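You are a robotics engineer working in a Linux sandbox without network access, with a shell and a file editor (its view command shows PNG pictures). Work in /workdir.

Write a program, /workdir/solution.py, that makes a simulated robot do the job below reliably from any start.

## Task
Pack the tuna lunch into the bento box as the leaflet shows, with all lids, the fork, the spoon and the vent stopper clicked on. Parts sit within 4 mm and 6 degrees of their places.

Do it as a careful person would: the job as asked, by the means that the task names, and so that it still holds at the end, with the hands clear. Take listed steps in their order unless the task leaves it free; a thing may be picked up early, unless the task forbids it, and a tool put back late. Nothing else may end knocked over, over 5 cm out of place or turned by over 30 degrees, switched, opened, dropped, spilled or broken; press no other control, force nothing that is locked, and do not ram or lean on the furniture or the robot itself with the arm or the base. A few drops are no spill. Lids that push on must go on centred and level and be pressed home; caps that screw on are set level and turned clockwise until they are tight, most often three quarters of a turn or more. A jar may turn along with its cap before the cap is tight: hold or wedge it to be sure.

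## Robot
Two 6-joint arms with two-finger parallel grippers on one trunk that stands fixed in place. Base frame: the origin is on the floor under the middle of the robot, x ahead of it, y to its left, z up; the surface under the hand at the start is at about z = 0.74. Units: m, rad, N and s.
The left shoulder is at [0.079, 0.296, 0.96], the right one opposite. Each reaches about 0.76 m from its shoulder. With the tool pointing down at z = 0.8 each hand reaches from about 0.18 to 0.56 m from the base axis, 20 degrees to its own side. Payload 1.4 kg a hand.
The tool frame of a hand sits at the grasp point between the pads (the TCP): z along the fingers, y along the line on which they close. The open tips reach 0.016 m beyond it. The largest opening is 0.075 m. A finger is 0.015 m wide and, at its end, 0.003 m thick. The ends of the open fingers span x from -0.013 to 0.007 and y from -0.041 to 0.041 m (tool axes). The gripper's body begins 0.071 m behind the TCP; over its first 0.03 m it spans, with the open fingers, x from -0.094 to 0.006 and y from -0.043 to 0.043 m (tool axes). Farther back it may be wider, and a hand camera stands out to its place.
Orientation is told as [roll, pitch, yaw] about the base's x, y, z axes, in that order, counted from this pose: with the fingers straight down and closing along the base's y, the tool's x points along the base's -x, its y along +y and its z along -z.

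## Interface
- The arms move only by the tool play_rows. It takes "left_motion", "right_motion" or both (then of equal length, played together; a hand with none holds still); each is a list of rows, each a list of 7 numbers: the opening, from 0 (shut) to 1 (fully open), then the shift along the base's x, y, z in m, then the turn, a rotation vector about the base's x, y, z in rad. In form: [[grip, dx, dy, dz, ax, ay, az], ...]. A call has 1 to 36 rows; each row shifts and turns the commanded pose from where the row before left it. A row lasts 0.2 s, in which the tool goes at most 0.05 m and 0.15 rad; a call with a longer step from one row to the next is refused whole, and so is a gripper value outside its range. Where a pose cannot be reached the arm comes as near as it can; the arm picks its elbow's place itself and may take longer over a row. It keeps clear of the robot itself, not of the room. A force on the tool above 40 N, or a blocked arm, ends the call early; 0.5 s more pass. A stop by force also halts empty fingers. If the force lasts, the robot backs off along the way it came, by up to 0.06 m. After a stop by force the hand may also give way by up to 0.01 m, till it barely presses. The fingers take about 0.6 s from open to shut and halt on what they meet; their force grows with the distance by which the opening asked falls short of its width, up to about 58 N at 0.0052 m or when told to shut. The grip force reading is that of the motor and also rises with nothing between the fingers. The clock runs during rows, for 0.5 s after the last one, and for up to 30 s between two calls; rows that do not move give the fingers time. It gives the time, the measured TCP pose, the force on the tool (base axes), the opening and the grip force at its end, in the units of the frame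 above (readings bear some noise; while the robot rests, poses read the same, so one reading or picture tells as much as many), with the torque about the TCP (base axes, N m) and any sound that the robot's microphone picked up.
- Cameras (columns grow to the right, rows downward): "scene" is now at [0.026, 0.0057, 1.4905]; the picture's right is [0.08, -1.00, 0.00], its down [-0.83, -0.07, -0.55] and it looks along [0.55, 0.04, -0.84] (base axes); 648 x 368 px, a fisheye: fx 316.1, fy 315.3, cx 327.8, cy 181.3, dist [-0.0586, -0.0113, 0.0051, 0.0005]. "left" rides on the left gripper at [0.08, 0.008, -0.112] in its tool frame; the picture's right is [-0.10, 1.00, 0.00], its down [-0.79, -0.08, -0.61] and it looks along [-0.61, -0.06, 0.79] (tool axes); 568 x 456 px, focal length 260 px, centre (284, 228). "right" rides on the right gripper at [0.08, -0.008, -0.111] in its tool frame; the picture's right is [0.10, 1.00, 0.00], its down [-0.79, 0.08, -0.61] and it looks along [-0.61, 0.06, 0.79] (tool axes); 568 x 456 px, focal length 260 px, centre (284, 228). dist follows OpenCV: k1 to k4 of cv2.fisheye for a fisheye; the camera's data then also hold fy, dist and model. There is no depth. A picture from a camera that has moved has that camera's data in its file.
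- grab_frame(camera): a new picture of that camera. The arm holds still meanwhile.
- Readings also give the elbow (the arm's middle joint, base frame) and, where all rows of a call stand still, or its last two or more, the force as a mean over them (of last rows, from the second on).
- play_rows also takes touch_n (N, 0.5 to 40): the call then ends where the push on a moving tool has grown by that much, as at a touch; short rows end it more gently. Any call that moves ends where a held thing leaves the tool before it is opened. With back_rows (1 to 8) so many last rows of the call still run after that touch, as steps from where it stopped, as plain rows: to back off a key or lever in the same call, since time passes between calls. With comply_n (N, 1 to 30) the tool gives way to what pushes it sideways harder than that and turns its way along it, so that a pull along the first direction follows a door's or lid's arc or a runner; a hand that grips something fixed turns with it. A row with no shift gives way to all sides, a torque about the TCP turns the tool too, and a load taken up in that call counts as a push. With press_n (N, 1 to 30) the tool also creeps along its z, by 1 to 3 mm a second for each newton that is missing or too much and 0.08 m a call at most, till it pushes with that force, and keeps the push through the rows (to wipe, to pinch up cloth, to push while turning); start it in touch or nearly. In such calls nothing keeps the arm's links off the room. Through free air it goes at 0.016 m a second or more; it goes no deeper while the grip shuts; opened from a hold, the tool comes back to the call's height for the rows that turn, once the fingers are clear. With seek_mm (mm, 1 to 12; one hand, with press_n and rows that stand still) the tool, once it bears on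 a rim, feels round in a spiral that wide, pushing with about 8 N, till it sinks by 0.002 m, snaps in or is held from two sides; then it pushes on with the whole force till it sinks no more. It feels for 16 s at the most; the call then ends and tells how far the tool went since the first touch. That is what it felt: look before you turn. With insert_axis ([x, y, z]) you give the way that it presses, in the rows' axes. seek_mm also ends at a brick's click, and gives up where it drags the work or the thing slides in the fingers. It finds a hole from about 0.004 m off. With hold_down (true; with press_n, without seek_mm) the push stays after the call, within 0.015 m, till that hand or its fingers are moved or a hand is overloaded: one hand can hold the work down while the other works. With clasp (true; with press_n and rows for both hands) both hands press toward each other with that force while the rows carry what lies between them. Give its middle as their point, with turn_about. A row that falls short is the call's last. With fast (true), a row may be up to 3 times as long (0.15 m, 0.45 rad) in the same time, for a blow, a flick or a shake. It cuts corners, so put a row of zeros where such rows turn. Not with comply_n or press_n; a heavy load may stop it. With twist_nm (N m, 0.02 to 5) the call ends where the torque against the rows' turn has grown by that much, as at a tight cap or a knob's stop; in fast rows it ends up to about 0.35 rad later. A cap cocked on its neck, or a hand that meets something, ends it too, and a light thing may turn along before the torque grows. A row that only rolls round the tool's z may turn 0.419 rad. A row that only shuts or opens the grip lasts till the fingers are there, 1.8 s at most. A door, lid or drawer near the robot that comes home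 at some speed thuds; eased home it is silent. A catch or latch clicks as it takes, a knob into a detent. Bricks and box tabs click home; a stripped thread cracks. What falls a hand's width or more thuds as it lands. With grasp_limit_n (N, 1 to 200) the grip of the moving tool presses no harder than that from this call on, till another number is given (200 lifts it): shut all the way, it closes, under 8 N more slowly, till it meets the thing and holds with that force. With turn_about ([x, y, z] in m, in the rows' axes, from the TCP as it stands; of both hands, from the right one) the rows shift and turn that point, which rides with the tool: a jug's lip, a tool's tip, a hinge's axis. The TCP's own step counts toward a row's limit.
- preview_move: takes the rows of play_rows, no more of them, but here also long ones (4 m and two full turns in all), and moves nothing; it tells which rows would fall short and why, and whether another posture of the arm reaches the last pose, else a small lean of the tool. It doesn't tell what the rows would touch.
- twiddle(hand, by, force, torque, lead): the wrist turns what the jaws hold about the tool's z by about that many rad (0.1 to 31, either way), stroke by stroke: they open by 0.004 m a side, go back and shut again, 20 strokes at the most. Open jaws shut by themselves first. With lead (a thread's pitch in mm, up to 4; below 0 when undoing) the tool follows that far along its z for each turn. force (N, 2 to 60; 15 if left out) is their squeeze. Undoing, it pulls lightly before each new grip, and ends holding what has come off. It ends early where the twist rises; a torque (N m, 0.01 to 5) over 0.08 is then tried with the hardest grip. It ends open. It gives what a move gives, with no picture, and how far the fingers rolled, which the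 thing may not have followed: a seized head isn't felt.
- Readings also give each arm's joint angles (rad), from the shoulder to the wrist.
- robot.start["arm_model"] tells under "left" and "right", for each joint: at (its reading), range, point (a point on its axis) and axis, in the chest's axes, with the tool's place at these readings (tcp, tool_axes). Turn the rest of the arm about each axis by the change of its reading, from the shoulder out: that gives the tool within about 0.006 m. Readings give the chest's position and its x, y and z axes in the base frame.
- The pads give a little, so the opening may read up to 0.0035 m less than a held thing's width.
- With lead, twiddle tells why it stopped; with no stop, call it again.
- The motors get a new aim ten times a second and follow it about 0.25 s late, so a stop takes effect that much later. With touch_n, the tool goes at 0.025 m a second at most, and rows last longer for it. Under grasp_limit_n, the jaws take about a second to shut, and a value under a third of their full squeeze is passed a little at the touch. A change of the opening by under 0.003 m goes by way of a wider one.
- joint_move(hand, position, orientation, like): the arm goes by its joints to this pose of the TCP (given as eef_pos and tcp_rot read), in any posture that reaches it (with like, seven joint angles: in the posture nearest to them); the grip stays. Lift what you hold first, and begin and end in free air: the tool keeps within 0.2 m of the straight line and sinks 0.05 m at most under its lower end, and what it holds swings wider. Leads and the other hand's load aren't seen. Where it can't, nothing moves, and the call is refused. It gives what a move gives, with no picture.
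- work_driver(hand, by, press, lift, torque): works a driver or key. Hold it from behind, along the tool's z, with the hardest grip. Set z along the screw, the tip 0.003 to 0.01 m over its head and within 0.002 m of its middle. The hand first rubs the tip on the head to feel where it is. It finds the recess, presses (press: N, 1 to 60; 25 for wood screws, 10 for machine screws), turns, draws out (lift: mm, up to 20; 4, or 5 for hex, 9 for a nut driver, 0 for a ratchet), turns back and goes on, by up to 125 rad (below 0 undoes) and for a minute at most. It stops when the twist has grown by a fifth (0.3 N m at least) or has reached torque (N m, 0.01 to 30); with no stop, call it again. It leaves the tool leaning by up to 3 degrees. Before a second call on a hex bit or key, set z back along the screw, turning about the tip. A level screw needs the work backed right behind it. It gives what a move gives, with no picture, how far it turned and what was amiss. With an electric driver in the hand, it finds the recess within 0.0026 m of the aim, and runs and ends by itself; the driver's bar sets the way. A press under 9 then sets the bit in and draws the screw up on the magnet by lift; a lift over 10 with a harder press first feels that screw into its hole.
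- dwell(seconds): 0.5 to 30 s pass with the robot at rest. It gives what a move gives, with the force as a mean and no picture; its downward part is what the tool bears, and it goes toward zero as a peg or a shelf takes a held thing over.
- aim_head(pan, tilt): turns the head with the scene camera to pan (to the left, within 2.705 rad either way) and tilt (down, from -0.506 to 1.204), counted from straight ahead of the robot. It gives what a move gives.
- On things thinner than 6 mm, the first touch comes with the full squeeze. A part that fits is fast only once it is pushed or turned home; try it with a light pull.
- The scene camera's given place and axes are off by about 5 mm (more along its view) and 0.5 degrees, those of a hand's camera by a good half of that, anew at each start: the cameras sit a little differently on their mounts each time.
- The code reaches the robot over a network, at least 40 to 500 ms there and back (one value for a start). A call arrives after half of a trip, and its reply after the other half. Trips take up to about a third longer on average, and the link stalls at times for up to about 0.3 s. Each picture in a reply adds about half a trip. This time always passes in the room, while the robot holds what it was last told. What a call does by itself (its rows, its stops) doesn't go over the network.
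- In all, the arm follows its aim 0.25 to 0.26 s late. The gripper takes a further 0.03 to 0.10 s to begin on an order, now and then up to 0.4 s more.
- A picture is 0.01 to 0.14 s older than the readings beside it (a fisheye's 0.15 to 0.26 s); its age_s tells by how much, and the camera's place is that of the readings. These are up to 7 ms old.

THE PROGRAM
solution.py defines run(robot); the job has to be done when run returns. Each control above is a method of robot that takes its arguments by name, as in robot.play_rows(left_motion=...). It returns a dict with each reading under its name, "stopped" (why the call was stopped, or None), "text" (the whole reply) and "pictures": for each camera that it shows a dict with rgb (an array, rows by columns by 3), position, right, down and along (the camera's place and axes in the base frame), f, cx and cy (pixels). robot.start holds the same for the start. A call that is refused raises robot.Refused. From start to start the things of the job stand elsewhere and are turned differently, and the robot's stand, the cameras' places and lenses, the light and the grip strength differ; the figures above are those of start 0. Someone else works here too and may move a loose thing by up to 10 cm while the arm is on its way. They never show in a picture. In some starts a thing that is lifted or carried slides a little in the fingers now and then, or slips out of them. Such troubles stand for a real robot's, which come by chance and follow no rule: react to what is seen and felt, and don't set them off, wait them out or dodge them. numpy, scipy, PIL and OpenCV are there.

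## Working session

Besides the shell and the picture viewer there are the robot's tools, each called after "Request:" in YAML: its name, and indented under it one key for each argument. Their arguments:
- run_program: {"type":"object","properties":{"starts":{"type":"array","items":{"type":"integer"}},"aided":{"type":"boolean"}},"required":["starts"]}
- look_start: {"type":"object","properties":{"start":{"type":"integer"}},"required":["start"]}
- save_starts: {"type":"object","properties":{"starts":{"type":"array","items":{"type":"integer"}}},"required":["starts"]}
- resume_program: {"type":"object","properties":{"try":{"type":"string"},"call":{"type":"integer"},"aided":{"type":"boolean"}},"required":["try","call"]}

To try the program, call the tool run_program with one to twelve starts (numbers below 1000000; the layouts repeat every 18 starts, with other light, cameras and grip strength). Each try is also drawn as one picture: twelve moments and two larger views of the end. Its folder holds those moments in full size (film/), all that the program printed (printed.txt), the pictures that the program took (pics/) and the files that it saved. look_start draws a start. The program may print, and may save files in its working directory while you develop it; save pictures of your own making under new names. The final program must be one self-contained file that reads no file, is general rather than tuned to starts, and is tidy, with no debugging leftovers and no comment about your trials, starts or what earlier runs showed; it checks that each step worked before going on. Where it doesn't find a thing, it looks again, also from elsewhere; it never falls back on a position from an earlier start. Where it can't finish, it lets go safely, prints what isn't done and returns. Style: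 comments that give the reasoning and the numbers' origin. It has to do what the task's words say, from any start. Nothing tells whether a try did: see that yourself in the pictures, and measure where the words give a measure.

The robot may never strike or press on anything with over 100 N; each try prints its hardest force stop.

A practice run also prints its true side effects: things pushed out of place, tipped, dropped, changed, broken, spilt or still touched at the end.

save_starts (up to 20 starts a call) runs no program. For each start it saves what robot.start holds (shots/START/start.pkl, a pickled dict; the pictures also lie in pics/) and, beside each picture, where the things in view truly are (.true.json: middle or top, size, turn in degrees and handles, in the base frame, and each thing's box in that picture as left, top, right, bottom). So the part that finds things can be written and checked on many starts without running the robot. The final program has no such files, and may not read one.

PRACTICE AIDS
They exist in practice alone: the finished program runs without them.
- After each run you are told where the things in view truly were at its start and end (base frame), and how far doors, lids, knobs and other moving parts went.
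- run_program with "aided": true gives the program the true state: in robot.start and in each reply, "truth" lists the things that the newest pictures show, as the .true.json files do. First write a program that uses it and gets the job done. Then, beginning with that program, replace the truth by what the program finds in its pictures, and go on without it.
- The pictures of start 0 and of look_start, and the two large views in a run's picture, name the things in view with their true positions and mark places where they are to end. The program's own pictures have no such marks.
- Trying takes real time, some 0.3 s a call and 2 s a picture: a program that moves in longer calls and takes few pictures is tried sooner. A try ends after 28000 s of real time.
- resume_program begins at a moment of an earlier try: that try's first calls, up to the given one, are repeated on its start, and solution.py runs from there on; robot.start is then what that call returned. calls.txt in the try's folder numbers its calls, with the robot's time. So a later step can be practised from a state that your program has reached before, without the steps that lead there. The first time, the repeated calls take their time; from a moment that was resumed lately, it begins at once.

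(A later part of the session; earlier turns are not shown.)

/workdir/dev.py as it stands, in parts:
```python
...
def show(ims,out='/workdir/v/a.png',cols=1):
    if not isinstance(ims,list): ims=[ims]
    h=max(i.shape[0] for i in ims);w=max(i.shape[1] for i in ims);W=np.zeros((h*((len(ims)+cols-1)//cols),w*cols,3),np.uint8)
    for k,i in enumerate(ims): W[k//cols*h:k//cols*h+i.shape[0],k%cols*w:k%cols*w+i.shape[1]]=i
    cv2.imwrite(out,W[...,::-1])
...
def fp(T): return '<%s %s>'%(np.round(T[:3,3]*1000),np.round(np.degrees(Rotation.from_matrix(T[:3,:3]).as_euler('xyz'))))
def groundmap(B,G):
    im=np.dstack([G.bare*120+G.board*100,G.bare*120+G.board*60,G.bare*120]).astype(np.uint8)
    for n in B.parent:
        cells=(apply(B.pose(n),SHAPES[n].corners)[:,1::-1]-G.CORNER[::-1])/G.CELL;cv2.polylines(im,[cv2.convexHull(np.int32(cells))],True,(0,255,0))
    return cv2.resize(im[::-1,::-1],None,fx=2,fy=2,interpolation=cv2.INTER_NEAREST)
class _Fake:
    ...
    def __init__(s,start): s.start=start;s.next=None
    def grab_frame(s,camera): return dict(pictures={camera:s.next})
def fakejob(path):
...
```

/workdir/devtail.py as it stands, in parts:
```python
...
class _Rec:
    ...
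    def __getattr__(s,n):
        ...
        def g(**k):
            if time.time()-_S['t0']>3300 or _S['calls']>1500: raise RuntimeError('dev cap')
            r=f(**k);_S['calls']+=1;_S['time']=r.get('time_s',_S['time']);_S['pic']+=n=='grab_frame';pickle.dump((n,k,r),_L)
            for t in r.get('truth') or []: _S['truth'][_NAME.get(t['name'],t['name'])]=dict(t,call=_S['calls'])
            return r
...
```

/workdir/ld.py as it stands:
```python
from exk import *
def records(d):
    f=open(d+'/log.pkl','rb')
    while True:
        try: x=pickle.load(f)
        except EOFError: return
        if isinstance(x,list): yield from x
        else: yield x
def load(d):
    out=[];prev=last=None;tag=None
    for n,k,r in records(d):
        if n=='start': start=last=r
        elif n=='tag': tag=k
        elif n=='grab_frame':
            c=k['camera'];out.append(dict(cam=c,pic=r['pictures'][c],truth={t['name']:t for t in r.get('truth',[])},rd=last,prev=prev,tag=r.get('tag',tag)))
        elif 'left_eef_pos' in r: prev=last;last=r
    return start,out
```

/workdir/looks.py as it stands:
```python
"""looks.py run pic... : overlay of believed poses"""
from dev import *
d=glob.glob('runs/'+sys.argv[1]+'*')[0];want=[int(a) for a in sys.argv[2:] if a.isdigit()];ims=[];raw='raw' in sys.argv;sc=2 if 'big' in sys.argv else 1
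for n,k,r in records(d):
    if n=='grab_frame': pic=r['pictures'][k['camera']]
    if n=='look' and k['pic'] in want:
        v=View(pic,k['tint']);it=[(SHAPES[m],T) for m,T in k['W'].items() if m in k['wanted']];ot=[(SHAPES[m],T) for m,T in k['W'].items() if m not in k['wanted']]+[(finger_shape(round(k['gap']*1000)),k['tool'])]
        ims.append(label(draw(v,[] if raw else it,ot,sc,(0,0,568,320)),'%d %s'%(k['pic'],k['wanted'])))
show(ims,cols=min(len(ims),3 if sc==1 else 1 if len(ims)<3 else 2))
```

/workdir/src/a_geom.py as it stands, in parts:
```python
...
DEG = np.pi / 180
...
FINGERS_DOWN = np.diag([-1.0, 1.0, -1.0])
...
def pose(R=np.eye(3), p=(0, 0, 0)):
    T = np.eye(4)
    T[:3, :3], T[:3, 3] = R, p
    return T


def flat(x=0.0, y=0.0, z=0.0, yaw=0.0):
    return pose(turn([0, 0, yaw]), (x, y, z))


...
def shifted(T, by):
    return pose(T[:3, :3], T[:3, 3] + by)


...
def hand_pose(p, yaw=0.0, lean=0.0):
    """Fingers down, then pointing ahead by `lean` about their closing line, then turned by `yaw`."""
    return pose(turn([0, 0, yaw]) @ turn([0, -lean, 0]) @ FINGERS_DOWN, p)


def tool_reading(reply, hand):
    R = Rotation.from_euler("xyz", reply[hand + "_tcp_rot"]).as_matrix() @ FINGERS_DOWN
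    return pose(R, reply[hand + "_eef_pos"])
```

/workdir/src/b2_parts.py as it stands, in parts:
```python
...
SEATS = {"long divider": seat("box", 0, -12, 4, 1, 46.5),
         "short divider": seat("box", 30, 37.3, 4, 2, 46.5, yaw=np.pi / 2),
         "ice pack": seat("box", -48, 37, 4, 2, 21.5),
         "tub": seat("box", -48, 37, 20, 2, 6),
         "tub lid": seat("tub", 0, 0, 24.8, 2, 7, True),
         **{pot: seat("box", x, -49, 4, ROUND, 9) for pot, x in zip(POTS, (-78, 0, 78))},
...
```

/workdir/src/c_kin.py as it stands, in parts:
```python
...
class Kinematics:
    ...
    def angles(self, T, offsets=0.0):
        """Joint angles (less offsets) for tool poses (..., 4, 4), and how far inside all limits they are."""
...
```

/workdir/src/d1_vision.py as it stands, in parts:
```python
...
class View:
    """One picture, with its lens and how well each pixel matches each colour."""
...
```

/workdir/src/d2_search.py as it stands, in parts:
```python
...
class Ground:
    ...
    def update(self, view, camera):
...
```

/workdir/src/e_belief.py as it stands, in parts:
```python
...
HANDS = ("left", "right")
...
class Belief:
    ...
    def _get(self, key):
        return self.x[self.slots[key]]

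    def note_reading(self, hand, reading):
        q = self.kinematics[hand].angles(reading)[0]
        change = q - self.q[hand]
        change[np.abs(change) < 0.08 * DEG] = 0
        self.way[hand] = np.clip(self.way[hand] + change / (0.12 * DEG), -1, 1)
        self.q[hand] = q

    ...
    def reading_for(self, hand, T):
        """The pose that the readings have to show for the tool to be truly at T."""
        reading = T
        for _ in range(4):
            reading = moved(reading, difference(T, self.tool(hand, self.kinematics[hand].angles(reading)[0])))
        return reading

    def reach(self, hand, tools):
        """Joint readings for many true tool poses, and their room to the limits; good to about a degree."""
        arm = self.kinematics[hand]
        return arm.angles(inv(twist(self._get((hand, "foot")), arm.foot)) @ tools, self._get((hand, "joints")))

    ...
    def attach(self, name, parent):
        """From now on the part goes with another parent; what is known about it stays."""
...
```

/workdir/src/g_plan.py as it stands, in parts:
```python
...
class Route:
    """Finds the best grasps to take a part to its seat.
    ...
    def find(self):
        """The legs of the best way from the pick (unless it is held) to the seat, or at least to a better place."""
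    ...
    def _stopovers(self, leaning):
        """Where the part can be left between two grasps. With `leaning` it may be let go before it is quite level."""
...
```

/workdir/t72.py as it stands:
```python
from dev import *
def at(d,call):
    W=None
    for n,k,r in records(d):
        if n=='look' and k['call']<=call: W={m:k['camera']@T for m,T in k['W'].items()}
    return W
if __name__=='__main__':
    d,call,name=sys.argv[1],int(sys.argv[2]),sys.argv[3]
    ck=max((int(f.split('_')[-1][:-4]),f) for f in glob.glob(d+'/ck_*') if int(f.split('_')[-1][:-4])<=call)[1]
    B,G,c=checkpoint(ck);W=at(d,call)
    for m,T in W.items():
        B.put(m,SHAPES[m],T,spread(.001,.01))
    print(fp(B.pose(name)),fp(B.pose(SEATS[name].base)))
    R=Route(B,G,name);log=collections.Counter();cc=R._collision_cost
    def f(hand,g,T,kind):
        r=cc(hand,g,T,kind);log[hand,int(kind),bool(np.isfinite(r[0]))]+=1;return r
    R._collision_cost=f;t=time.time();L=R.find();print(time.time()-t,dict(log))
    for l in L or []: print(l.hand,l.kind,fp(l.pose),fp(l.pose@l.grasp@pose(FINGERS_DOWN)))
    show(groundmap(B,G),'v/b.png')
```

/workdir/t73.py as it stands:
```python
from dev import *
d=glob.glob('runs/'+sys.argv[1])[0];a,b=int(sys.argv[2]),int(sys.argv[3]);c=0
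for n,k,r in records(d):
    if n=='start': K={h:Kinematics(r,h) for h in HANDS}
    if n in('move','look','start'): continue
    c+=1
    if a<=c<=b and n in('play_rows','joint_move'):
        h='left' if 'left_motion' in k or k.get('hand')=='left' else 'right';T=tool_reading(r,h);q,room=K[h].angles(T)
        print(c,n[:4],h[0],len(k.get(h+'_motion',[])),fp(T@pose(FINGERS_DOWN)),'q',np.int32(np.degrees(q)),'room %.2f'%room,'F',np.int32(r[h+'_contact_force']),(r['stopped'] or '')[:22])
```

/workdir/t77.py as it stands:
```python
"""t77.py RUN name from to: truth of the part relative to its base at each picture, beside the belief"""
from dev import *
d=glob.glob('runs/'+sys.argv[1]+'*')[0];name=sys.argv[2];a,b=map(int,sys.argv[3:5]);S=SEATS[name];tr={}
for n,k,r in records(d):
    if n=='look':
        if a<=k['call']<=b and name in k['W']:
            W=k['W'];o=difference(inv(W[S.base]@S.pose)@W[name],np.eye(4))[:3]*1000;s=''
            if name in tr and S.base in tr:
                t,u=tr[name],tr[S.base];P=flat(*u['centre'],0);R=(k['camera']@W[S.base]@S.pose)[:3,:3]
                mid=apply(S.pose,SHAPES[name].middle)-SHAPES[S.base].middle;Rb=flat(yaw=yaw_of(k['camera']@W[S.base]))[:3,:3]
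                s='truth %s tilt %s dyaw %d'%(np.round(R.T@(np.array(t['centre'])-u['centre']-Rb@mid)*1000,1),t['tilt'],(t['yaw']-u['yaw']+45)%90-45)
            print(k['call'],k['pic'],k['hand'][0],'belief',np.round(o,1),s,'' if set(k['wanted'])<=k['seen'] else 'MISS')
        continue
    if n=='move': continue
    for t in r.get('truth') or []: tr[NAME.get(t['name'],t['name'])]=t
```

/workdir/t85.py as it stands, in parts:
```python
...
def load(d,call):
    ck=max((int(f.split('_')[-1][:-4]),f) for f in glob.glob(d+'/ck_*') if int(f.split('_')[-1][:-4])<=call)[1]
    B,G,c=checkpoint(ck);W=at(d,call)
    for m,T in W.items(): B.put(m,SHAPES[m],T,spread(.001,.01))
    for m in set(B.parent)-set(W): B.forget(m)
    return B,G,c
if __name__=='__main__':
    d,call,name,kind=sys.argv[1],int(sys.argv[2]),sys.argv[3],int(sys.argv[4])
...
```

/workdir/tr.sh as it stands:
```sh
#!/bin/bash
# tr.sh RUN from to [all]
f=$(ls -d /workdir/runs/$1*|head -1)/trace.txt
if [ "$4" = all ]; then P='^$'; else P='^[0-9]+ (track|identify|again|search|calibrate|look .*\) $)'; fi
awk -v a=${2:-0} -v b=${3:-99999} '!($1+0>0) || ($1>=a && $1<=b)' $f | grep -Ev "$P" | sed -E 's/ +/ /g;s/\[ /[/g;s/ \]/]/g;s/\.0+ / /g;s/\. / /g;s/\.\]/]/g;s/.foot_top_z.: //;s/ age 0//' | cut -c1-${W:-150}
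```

```bash
cd /workdir && export OMP_NUM_THREADS=1 OPENBLAS_NUM_THREADS=1; python t73.py 019_start56 70 76; cat > t86.py <<'E'
"""t86.py runs/X call name [hand]: planner at a call with the last head picture; hand = holds it as at the next look"""
from t85 import *
def load2(d,call,name=None,hand=None):
    B,G,c=load(d,call);n0=0;pic=None;rd={}
    for n,k,r in records(d):
        if n in('move','look','start'): continue
        n0+=1
        if n0>call: break
        if n=='grab_frame' and k['camera']=='scene': pic=r['pictures']['scene']
        if n in('play_rows','joint_move'): rd=r
    for h in HANDS: B.note_reading(h,tool_reading(rd,h))
    v=View(pic,c['E'][0]['scene']);B.head=v.given;G.update(v,B.pose(('scene','camera')))
    if hand: B.attach(name,hand)
    return B,G,c
if __name__=='__main__':
    d,call,name=sys.argv[1],int(sys.argv[2]),sys.argv[3];B,G,c=load2(d,call,name,*sys.argv[4:5])
    print(fp(B.pose(name)),fp(B.pose(SEATS[name].base)))
    R=Route(B,G,name);log=collections.Counter();cc=R._collision_cost
    def f(hand,g,T,kind):
        r=cc(hand,g,T,kind);log[hand,int(kind),bool(np.isfinite(r[0]))]+=1;return r
    R._collision_cost=f;t=time.time();L=R.find();print(time.time()-t,dict(log),len(R._stopovers(False)),'stops')
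    for l in L or []: print(l.hand,l.kind,fp(l.pose),fp(l.pose@l.grasp@pose(FINGERS_DOWN)))
    show(groundmap(B,G),'v/b.png')
E
python t86.py runs/019_start56 714 spoon;python t86.py runs/019_start56 721 spoon left
```

```text
70 play l 4 <[658. 462. 806.] [-25. -30. 100.]> q [ 11  66  32  52  26 -74] room 0.18 F [1 0 0] 
71 play l 5 <[665. 461. 790.] [-25. -30. 100.]> q [ 11  70  27  52  26 -74] room 0.14 F [-5  0  0] 
72 play l 2 <[661. 464. 789.] [-23. -31.  99.]> q [ 11  71  27  53  26 -73] room 0.13 F [-15  -1   3] 
73 play l 4 <[659. 464. 791.] [-22. -31.  98.]> q [ 11  71  26  54  26 -73] room 0.12 F [ 1  0 -2] 
74 play l 2 <[652. 462. 791.] [-19. -31.  96.]> q [ 11  71  25  57  26 -72] room 0.12 F [2 0 0] 
75 play l 24 <[546.  78. 860.] [  3. -30.   1.]> q [-27  48  51  54  15 -25] room 0.45 F [1 0 1] 
76 play r 22 <[537. -62. 943.] [ -3. -52.  80.]> q [ 16  36  60  48  42 -47] room 0.61 F [-3  0  0] 
<[558. 285. 751.] [ 0. -0. -2.]> <[535. 100. 794.] [ -0.  -0. -88.]>
3.600107431411743 {('left', 0, False): 6, ('left', 1, True): 9, ('left', 0, True): 7, ('left', 1, False): 3, ('left', 2, True): 389, ('left', 2, False): 44} 576 stops
left 0 <[558. 285. 751.] [ 0. -0. -2.]> <[535. 285. 768.] [  0. -10.  -2.]>
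left 2 <[460. 421. 750.] [  0.   0. -60.]> <[448. 441. 767.] [ -0. -10. -60.]>
left 2 <[460. 421. 750.] [  0.   0. -60.]> <[451. 437. 768.] [ -0.  30. 120.]>
left 1 <[590. 102. 809.] [ -0.  -0. -88.]> <[590. 120. 828.] [ 0. 30. 92.]>
<[557. 284. 754.] [-0.  0. -2.]> <[535. 100. 794.] [ -0.  -0. -88.]>
8.11644434928894 {('left', 2, False): 622, ('left', 1, False): 3, ('left', 2, True): 245, ('left', 1, True): 6} 576 stops
left 2 <[506. 445. 772.] [  0. -20. -15.]> <[479. 451. 778.] [  0. -30. -15.]>
```

View /workdir/v/b.png

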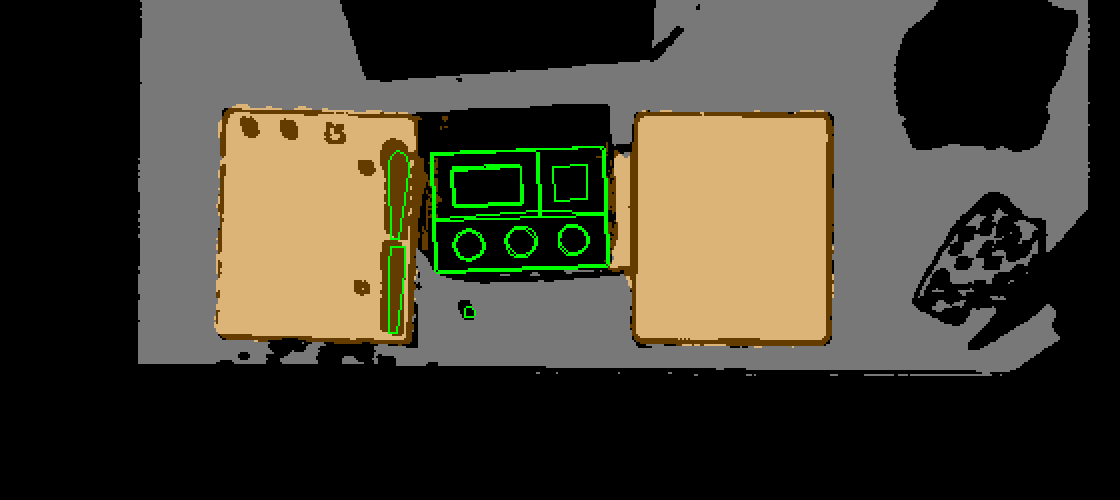

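```bash
cd /workdir && export OMP_NUM_THREADS=1 OPENBLAS_NUM_THREADS=1; for a in "019_start56 729 752" "019_start62 581 615" "019_start63 711 726" "019_start68 591 630" "019_start73 700 737"; do set -- $a; echo == $a; W=200 ./tr.sh $1 $2 $3 all | grep -E "identify (spoon|fork)|route|truth|TROUBLE|reply|probe|stirred|pushed|gap|seated|fell" | head -16; done; grep -n "spoon\|fork" src/b2_parts.py
```

```text
== 019_start56 729 752
731 identify spoon ((poon 171 0.710 42.800) (poon 10 0.650 37.500) (poon 69 0.490 17.600) (poon 99 0.440 15.700) (poon 111 0.450 13.400))
733 identify spoon ((poon 5 0.520 46.300) (poon 173 0.430 37.300) (poon 99 0.030 19.200) (poon 69 0.120 17.800) (fork 0 0.240 14.000))
733 route spoon ((left 4 50 [468 449 766] 30 0) (left 1 50 [589 132 825] 17 0))
749 identify spoon ((poon 168 0.670 37.500) (poon 17 0.600 28.800) (poon 100 0.460 17.600) (fork 0 0.270 8.000) (fork 0 0.220 8.000))
749 route spoon None
 reply = self.robot.play_rows(**{self.hand + "_motion": rows}, **options)
== 019_start62 581 615
581 seated lid True True True [-0 -0 0.1 -0 0 0]
581 truth lid [-0 0 73] yaw 0 {'tilt': 0, [0.795, 0.83]} box (0.442 0.054 0.771) 173.000
583 route spoon ((left 0 0 [451 313 772] 30 0) (left 2 0 [380 427 766] 30 0) (left 2 20 [378 430 768] 30 0) (left 1 20 [452 -2 828] 17 0))
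590 gap spoon 0.011 <[-20.7 0.7 15.1] [179.9 0.1 180]>
590 route spoon ((left 2 0 [350 457 779] 30 0))
599 identify spoon ((poon 171 0.660 37.800) (poon 9 0.650 37.000) (poon 90 0.400 11.300) (poon 68 0.400 10.000) (poon 112 0.400 9.800))
601 identify spoon ((poon 169 0.600 66.100) (poon 19 0.570 60.500) (fork 0 0.200 14.000) (fork 0 0.170 14.000) (poon 90 0.110 12.000))
601 route spoon None
605 route spoon ((left 0 170 [374 441 769] 20 0) (left 3 170 [313 7 936] 29 0) (right 3 30 [332 -12 906] 29 0) (right 2 30 [268 195 757] 30 0))
612 gap spoon 0.011 <[4.1 0.4 12.1] [0 10.1 -179.9]>
612 route spoon ((left 3 170 [312 8 936] 29 0) (right 3 30 [332 -12 906] 29 0) (right 2 30 [268 195 757] 30 0))
== 019_start63 711 726
711 reply left heard: thud
711 TROUBLE spoon it slipped out of the fingers
711 fell from <[547.7 361.8 863] [0.1 -0 -6.8]>
713 truth spoon [-140 52.7 4] yaw 96 {'tilt': 0, [0.74, 0.748]} box (0.483 0.165 0.771) -93.000
715 identify spoon ((poon 2 0.780 51.200) (poon 179 0.780 49.500) (poon 87 0.590 29.200) (poon 86 0.560 26.500) (poon 92 0.560 24.900))
717 identify spoon ((poon 1 0.790 102.100) (poon 177 0.800 97.900) (poon 87 0.580 55.900) (poon 91 0.560 47.700) (poon 84 0.480 39.300))
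719 identify spoon ((poon 1 0.650 133.400) (poon 177 0.640 129.900) (poon 88 0.090 54.700) (poon 90 0.080 47.900) (poon 100 0.540 24.600))
721 route spoon None
725 route spoon None
725 TROUBLE spoon no way was found to take it to its place
 reply = self.robot.play_rows(**{self.hand + "_motion": rows}, **options)
== 019_start68 591 630
591 route spoon None
591 TROUBLE spoon no way was found to take it to its place
593 identify fork ((fork 1 0.620 55.400) (poon 0 0.510 22.600) (fork 1 0.320 11.500) (poon 0 0.380 10.500))
595 route fork ((left 0 20 [253 380 773] 30 0) (left 2 20 [313 547 767] 30 0) (left 2 0 [310 550 768] 30 0) (left 1 0 [383 198 827] 17 0))
602 gap fork 0.011 <[-20.3 0.4 9.5] [179.9 19.8 180]>
602 route fork ((left 2 20 [309 544 782] 30 0))
611 identify fork ((fork 164 0.530 39.400) (fork 18 0.520 38.200) (fork 106 0.490 31.100) (fork 79 0.460 24.300) (fork 98 0.410 19.000))
613 identify fork ((fork 22 0.590 95.400) (fork 157 0.600 93.000) (fork 106 0.460 50.800) (fork 101 0.500 45.900) (fork 84 0.440 39.500))
615 identify fork ((fork 18 0.520 113.700) (fork 165 0.500 108.600) (fork 106 0.230 57.400) (fork 99 0.320 57.300) (fork 86 0.470 47.000))
615 route fork ((left 4 0 [290 491 768] 30 0) (left 1 0 [383 198 827] 17 0))
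617 TROUBLE fork it can't be seen in its place
619 truth fork [17.5 -392.5 14] yaw 147 {'tilt': 0, [0.75, 0.758]} box (0.367 0.140 0.771) -177.000
621 identify fork ((fork 16 0.520 38.700) (fork 165 0.520 38.000) (fork 100 0.480 26.100) (fork 79 0.460 23.800) (fork 64 0.390 16.400))
623 identify fork ((fork 164 0.600 87.700) (fork 13 0.590 86.200) (fork 49 0.480 33.700) (fork 45 0.450 33.500) (fork 101 0.310 33.300))
625 identify fork ((fork 168 0.540 109.500) (fork 9 0.580 108.100) (fork 54 0.360 53.400) (fork 86 0.470 47.200) (fork 93 0.470 42.000))
625 route fork None
== 019_start73 700 737
704 gap spoon 0.011 <[-19.9 0.3 19.3] [-180 -9.8 -179.9]>
704 route spoon ((left 1 10 [574 214 825] 17 0))
713 probe 7.500 [1 27.9 0.7 6.4 -0.1 0.1] [11 -3.3 1.8]
714 pushed 6 0 [25.6 -6.8 -1.4 -1.4 -6.2 0.1] [12 -1.3 6.2]
721 reply left left hand out of reach, approached as far as the arm can: row 2 (row 2: the arm is stretched; short by 0.009 m and 0 rad)
722 TROUBLE spoon the arm didn't get there: a pose was out of reach
724 route spoon None
728 TROUBLE spoon it has gone from its place
732 identify spoon ((poon 1 0.510 14.200) (poon 1 0.310 2.400))
732 route spoon None
736 route spoon None
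736 TROUBLE spoon no way was found to take it to its place
69:    "spoon": cutlery_shape(Solid(LIME, oval(23.4, 15, at=(41.4, 0)), 6.4, 6.7)),
70:    "fork": cutlery_shape(Solid(LIME, [(20, -5.8), (32, -11), (40, -11), (40, 11), (32, 11), (20, 5.8)], 5.1, 5.5),
98:         "spoon": seat("lid", 0, 55, 15, 1, 7.5, True),
99:         "fork": seat("lid", 0, -55, 15, 1, 7.5, True),
101:DIVIDERS, CUTLERY = ("long divider", "short divider"), ("spoon", "fork")
```

```bash
cd /workdir && export OMP_NUM_THREADS=1 OPENBLAS_NUM_THREADS=1; python t73.py 019_start73 704 722; W=200 ./tr.sh 019_start73 704 716 all | head -20; python t77.py 019_start73 spoon 704 716; python looks.py 019_start73 $(grep -E "^7(0[4-9]|1[0-9]) look" runs/019_start73/trace.txt | awk '{print $5}' | head -3)
```

```text
704 play l 2 <[529. 398. 774.] [  1. -15.   8.]> q [11 52 62 50  0  3] room 0.64 F [1 0 0] 
705 play l 27 <[582. 198. 850.] [   5.   -9. -102.]> q [-12  65  19  90  -9  88] room 0.07 F [-6  0 -2] 
707 play l 4 <[621. 189. 857.] [  14.   -9. -103.]> q [-12  68  12  85  -8  88] room 0.03 F [-31   6  -8] 
708 play l 2 <[615. 189. 845.] [  12.   -9. -103.]> q [-13  68  15  84  -8  88] room 0.04 F [-15   4  -1] 
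709 play l 2 <[616. 190. 841.] [  12.   -9. -103.]> q [-12  69  13  85  -8  88] room 0.03 F [-14   2  -2] 
710 play l 2 <[616. 190. 841.] [  12.   -9. -103.]> q [-12  69  13  85  -9  88] room 0.03 F [-5  0  0] 
711 play l 2 <[616. 190. 841.] [  12.   -9. -103.]> q [-12  69  13  85  -9  88] room 0.03 F [-5  1  0] 
712 play l 2 <[616. 190. 841.] [  12.   -9. -103.]> q [-12  69  13  85  -9  88] room 0.03 F [-4  0  0] 
713 play l 3 <[614. 191. 832.] [  10.   -9. -103.]> q [-12  70  13  85  -8  88] room 0.03 F [11 -3  1] 
714 play l 3 <[613. 189. 830.] [  10.   -9. -103.]> q [-13  70  13  85  -8  88] room 0.03 F [12 -1  6] 
715 play l 11 <[630. 186. 833.] [  15.   -9. -103.]> q [-13  69  16  78  -8  87] room 0.05 F [11 -3  2] 
716 play l 2 <[634. 186. 834.] [  16.   -9. -103.]> q [-13  69  16  78  -8  87] room 0.05 F [-8  1  0] 
717 play l 6 <[650. 183. 873.] [  22.   -9. -104.]> q [-13  65  16  75  -8  87] room 0.05 F [ 7 -1  0] 
719 play l 19 <[616. 161. 898.] [  7. -34. -13.]> q [-16  50  41  53   8  -2] room 0.30 F [ 3 -1  0] 
720 play l 7 <[619. 162. 896.] [  7. -35. -13.]> q [-16  50  41  53   8  -2] room 0.30 F [ 6 -2  1] 
721 play l 11 <[649. 154. 929.] [ 13. -37. -14.]> q [-17  66   6  71  15  -3] room 0.01 F [-8  2  0] 
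722 join l 0 <[645. 156. 924.] [ 13. -36. -14.]> q [-17  66   5  72  15  -2] room 0.01 F [-6  0 -1] 
0 DROP {'stopper', 'tub', 'tub lid', 'mayonnaise pot'}
0 ===== long divider sim 0 real 0 cpu 1
704 gap spoon 0.011 <[-19.9 0.3 19.3] [-180 -9.8 -179.9]>
704 route spoon ((left 1 10 [574 214 825] 17 0))
705 watcher None
706 track spoon 0.751 0.141 1.256
706 track lid 0.311 1.015 2.756
706 again lid 0.624 1.026 False
706 look left pic 169 (spoon lid) 
706 aimed [-0.1 -5.6 20.5 0.9 -0.3 0.1]
712 creep [1.6 30.7 9.7 7.4 -0.3 0.1]
713 probe 7.500 [1 27.9 0.7 6.4 -0.1 0.1] [11 -3.3 1.8]
714 pushed 6 0 [25.6 -6.8 -1.4 -1.4 -6.2 0.1] [12 -1.3 6.2]
 File "solution.py", line 2692, in run
 try: job.run()
 ~~~~~~~^^
 File "solution.py", line 2618, in run
 if not self.pack(name):
 ~~~~~~~~~^^^^^^
 File "solution.py", line 2698, in _pack2
706 169 l belief [-0.1 -5.6 20.5] truth [-2.1 -5.8 22.4] tilt 1 dyaw 0 
```

View /workdir/v/a.png

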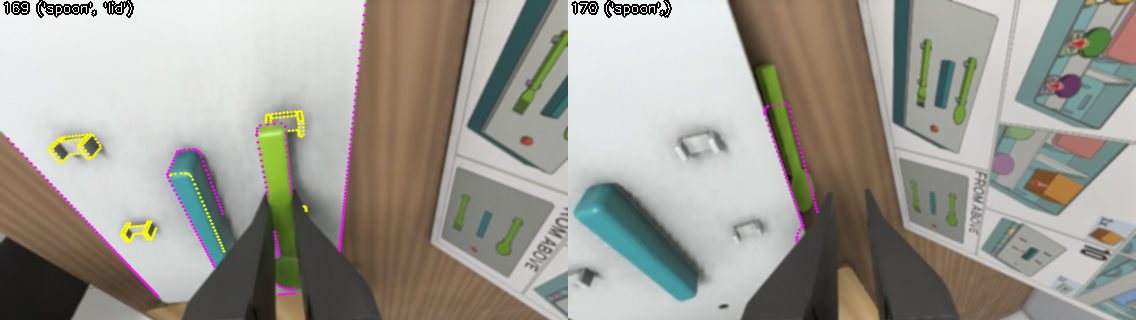

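```bash
cd /workdir && export OMP_NUM_THREADS=1 OPENBLAS_NUM_THREADS=1; cat src/c_kin.py; python - <<'E'
from t85 import *
B,G,c=load('runs/019_start73',706);K=B.kinematics['left'];print(np.degrees(K.low),np.degrees(K.high),np.degrees(B._get(('left','joints'))),np.degrees(c['A']['left']['bias']))
T=B.pose('lid')@SEATS['spoon'].pose@flat(-.0199,0,0)@hand_pose((0,0,.0193),np.pi,10*DEG)
for dx in(-.02,-.01,-.005,0,.005,.01):
  for lean in (10,):
    for yaw in (0,np.pi):
        T=shifted(B.pose('lid')@SEATS['spoon'].pose@hand_pose((-.02,0,.0193+.012),yaw,lean*DEG),[dx,0,0]);r=B.reading_for('left',T);q,room=K.angles(r)
        if yaw==0: print(dx,fp(T@pose(FINGERS_DOWN)),fp(r@pose(FINGERS_DOWN)),np.int32(np.degrees(q)),round(room,3),np.round(B.reach('left',T)[1],3),np.int32(np.degrees(B.reach('left',T)[0])))
E
W=200 ./tr.sh 019_start68 473 480 all | grep -v track; python t85.py runs/019_start68 478 spoon 0 6;python t85.py runs/019_start68 478 spoon 1 3
```

```text
# ---------------------------------------------------------------- arm kinematics

class Kinematics:
    """Closed-form model of one arm, with its lengths and ranges taken from robot.start.

    Angles: azimuth, then shoulder, elbow and wrist pitch in that vertical plane, the wrist's
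    swing out of the plane, and the roll about the tool's z.
    """

    def __init__(self, start, hand):
        model = start["arm_model"][hand]
        used = [0, 1, 3, 4, 5, 6]  # the third entry is a stand-in without any range
        points = np.array(model["point"])[used] + start["chest position"]
        axes, at = np.array(model["axis"])[used], np.array(model["at"])[used]
        tool = np.array(model["tool_axes"])
        wrist = points[5] + axes[5] * ((points[4] - points[5]) @ axes[5])
        self.foot = np.r_[points[0, :2], points[1, 2]]
        self.offset = norm(points[1] - self.foot)
        self.upper, self.fore, self.link = norm(np.diff([*points[1:4], wrist], axis=0))
        self.tcp = tool @ (np.array(model["tcp"]) + start["chest position"] - wrist)
        forearm = points[3] - points[2]
        crank = np.arctan2(norm(forearm[:2]), forearm[2]) - at[1] - at[2]
        zero = np.array([0, 0, crank, -crank, -np.pi / 2, 0])
        self.low, self.high = np.array(model["range"])[used].T + zero
        self.low[0], self.high[0] = -2.0, 2.0  # nothing of the job lies behind the robot

    def chain(self, q):
        """Tool pose, and axis and a point of each joint."""
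        out, side = np.array([np.cos(q[0]), np.sin(q[0]), 0]), np.array([-np.sin(q[0]), np.cos(q[0]), 0])
        links = [np.sin(a) * out + np.cos(a) * UP for a in np.cumsum(q[1:4])]
        points = np.cumsum([self.foot, self.offset * out, self.upper * links[0],
                            self.fore * links[1], self.link * links[2], np.zeros(3)], axis=0)
        across = np.cross(side, links[2])
        z = np.cos(q[4]) * links[2] + np.sin(q[4]) * side
        x = np.cos(q[5]) * across + np.sin(q[5]) * np.cross(z, across)
        R = np.array([x, np.cross(z, x), z]).T
        return pose(R, points[5] + R @ self.tcp), np.array([UP, side, side, side, -across, z]), points

    def angles(self, T, offsets=0.0):
        """Joint angles (less offsets) for tool poses (..., 4, 4), and how far inside all limits they are."""
        x, z = T[..., :3, 0], T[..., :3, 2]
        wrist = T[..., :3, 3] - T[..., :3, :3] @ self.tcp - self.foot
        azimuth = np.arctan2(wrist[..., 1], wrist[..., 0])
        c, s = np.cos(azimuth), np.sin(azimuth)
        side = np.stack([-s, c, 0 * c], -1)
        pitch = np.arctan2(c * z[..., 0] + s * z[..., 1], z[..., 2]) % (2 * np.pi)
        across = np.stack([c * np.cos(pitch), s * np.cos(pitch), -np.sin(pitch)], -1)
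        roll = np.arctan2((x * np.cross(z, across)).sum(-1), (x * across).sum(-1))
        out = norm(wrist[..., :2]) - self.offset - self.link * np.sin(pitch)
        up = wrist[..., 2] - self.link * np.cos(pitch)
        bend = (out ** 2 + up ** 2 - self.upper ** 2 - self.fore ** 2) / (2 * self.upper * self.fore)
        elbow = np.arccos(np.clip(bend, -1, 1))
        shoulder = np.arctan2(out, up) - np.arctan2(self.fore * np.sin(elbow), self.upper + self.fore * np.cos(elbow))
        swing = np.arcsin(np.clip((z * side).sum(-1), -1, 1))
        q = np.stack([azimuth, shoulder, elbow, pitch - shoulder - elbow, swing, roll], -1) - offsets
        room = np.minimum(q - self.low, self.high - q)
        # An almost straight elbow bends a lot for very little reach, so its room is counted by reach.
        room[..., 2] = np.minimum(room[..., 2], 1.2 * (np.cos(max(self.low[2], 0)) - bend))
        return q, room.min(-1)

[-114.59  -88.    -11.77  -74.23  -88.   -118.  ] [114.59 118.   161.23 101.77  88.   118.  ] [ 0.64  0.28 -0.05  4.18 -0.78  0.93] [-0.01 -0.81  1.17 -0.62 -0.23 -0.02]
-0.02 <[560. 211. 841.] [  -1.  -10. -100.]> <[567. 194. 845.] [   4.  -10. -102.]> [-13  60  29  85  -9  87] 0.16 0.156 [-13  60  29  85  -9  87]
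-0.01 <[570. 211. 841.] [  -1.  -10. -100.]> <[577. 194. 846.] [   4.  -10. -102.]> [-13  65  20  90  -9  87] 0.073 0.069 [-13  65  19  90  -9  87]
-0.005 <[575. 211. 841.] [  -1.  -10. -100.]> <[582. 194. 846.] [   4.  -10. -102.]> [-13  69  12  94  -9  87] 0.029 0.026 [-13  69  11  94  -9  87]
0 <[580. 211. 841.] [  -1.  -10. -100.]> <[601. 190. 849.] [   4.  -10. -102.]> [-13  75   0 100  -9  87] -0.156 -0.019 [-13  75   0 100  -9  87]
0.005 <[585. 211. 841.] [  -1.  -10. -100.]> <[624. 186. 854.] [   4.   -9. -102.]> [-13  75   0 100  -9  87] -0.391 -0.064 [-13  75   0 100  -9  87]
0.01 <[590. 211. 841.] [  -1.  -10. -100.]> <[647. 182. 859.] [   4.   -9. -102.]> [-12  75   0 100  -9  88] -0.636 -0.109 [-12  76   0 100  -9  88]
0 DROP set()
0 ===== long divider sim 0 real 0 cpu 1
473 look left pic 95 (lid) 
473 seated lid True True True [-0 -0 0.2 -0 0 0]
473 truth lid [0 0 73] yaw 0 {'tilt': 0, [0.795, 0.83]} box (0.367 0.140 0.771) -177.000
473 ===== spoon sim 960 real 1419 cpu 70
475 search scene fork 0.363 <[271.8 374.9 754] [0 0 0]>
475 search scene stopper 0.159 <[544.3 245.6 745] [0 0 2]>
475 cost inf
475 route spoon None
477 look left pic 97 (spoon) 
479 look left pic 98 (spoon) 
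479 cost inf
479 route spoon None
479 TROUBLE spoon no way was found to take it to its place
 File "solution.py", line 2692, in run
 try: job.run()
 ~~~~~~~^^
 File "solution.py", line 2618, in run
 if not self.pack(name):
 ~~~~~~~~~^^^^^^
 File "solution.py", line 2698, in _pack2
 ok=_pack(s,name)
 File "solution.py", line 2590, in pack
 self.step(name)
 ~~~~~~~~~^^^^^^
 File "solution.py", line 2551, in step
 (self.press if self.in_seat(name) and name not in self.pressed else self.fetch)(name)
 ~~~~~~~~~~~~~~~~~~~~~~~~~~~~~~~~~~~~~~~~~~~~~~~~~~~~~~~~~~~~~~~~~~~~~~~~~~~~~~~^^^^^^
 File "solution.py", line 2174, in fetch
 return self.drag(name, (leg.pose - planned)[:3, 3] * [1, 1, 0])
 ~~~~~~~~~^^^^^^^^^^^^^^^^^^^^^^^^^^^^^^^^^^^^^^^^^^^^^^^
 File "solution.py", line 2523, in drag
 self.lift_off(arm)
 ~~~~~~~~~~~~~^^^^^
 File "solution.py", line 2512, in lift_off
 arm.nudge(arm.tool(), free=False, stride=0.02)
 ~~~~~~~~~^^^^^^^^^^^^^^^^^^^^^^^^^^^^^^^^^^^^^
 File "solution.py", line 1563, in nudge
 return self.follow([T], **{"rest": 1, "stride": 0.005, **options})
 ~~~~~~~~~~~^^^^^^^^^^^^^^^^^^^^^^^^^^^^^^^^^^^^^^^^^^^^^^^^
 File "solution.py", line 1544, in follow
 stopped = self._play(commands, **options)
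 File "solution.py", line 1504, in _play
 reply = self.robot.play_rows(**{self.hand + "_motion": rows}, **options)
 File "solution.py", line 2672, in g
 if time.time()-_S['t0']>3300 or _S['calls']>1500: raise RuntimeError('dev cap')
 ^^^^^^^^^^^^^^^^^^^^^^^^^^^^^
RuntimeError: dev cap
<[420. 377. 759.] [-0. -0. -1.]>
left 54 reachable
right 0 reachable
l <[412. 378. 778.] [-0. 20. -1.]> room 0.271 body 190.9 191.3 near 20.0 box ground 10.5 own 4.0 cost 0.1+0.0
l <[412. 378. 776.] [-0. 20. -1.]> room 0.275 body 190.9 191.3 near 20.0 box ground 9.0 own 4.0 cost 0.1+0.2
l <[410. 378. 777.] [-0. 10. -1.]> room 0.546 body 168.6 169.7 near 20.0 box ground 10.5 own 4.0 cost 0.0+0.0
l <[410. 378. 776.] [-0. 10. -1.]> room 0.550 body 168.6 169.7 near 20.0 box ground 9.0 own 4.0 cost 0.0+0.0
l <[408. 378. 777.] [-0. -0. -1.]> room 0.810 body 148.4 150.2 near 20.0 box ground 10.5 own 4.0 cost 0.0+0.0
l <[408. 378. 775.] [-0. -0. -1.]> room 0.815 body 148.4 150.2 near 20.0 box ground 9.0 own 4.0 cost 0.0+0.0
<[369.  86. 810.] [   0.   -0. -177.]>
left 56 reachable
right 40 reachable
l <[397.  88. 828.] [ -0. -10.   3.]> room 0.774 body 115.5 117.6 near 5.5 lid ground 71.1 own 20.0 cost 0.0+0.1
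l <[392.  88. 828.] [-0. 10.  3.]> room 0.335 body 149.8 151.0 near 5.5 lid ground 71.1 own 20.0 cost 0.0+0.1
r <[377.  87. 828.] [ -0. -20.   3.]> room 0.421 body 77.8 80.2 near 5.5 lid ground 71.2 own 20.0 cost 0.0+0.1
```

```bash
cd /workdir && export OMP_NUM_THREADS=1 OPENBLAS_NUM_THREADS=1; python t86.py runs/019_start68 478 spoon; python - <<'E'
from dev import *
n0=0
for n,k,r in records('runs/019_start68'):
    if n in('move','look','start'): continue
    n0+=1
    if n=='grab_frame' and k['camera']=='scene' and n0>470: break
a=cv2.imread('v/b.png')[...,::-1];show([cv2.resize(np.uint8(r['pictures']['scene']['rgb']),None,fx=1.7,fy=1.7)[100:],a[:420]])
E
```

```text
<[420. 377. 759.] [-0. -0. -1.]> <[365. 141. 795.] [   0.   -0. -177.]>
11.635414600372314 {('left', 1, True): 32, ('left', 2, True): 2090, ('left', 0, True): 24, ('right', 2, True): 76, ('right', 1, True): 10} 576 stops
```

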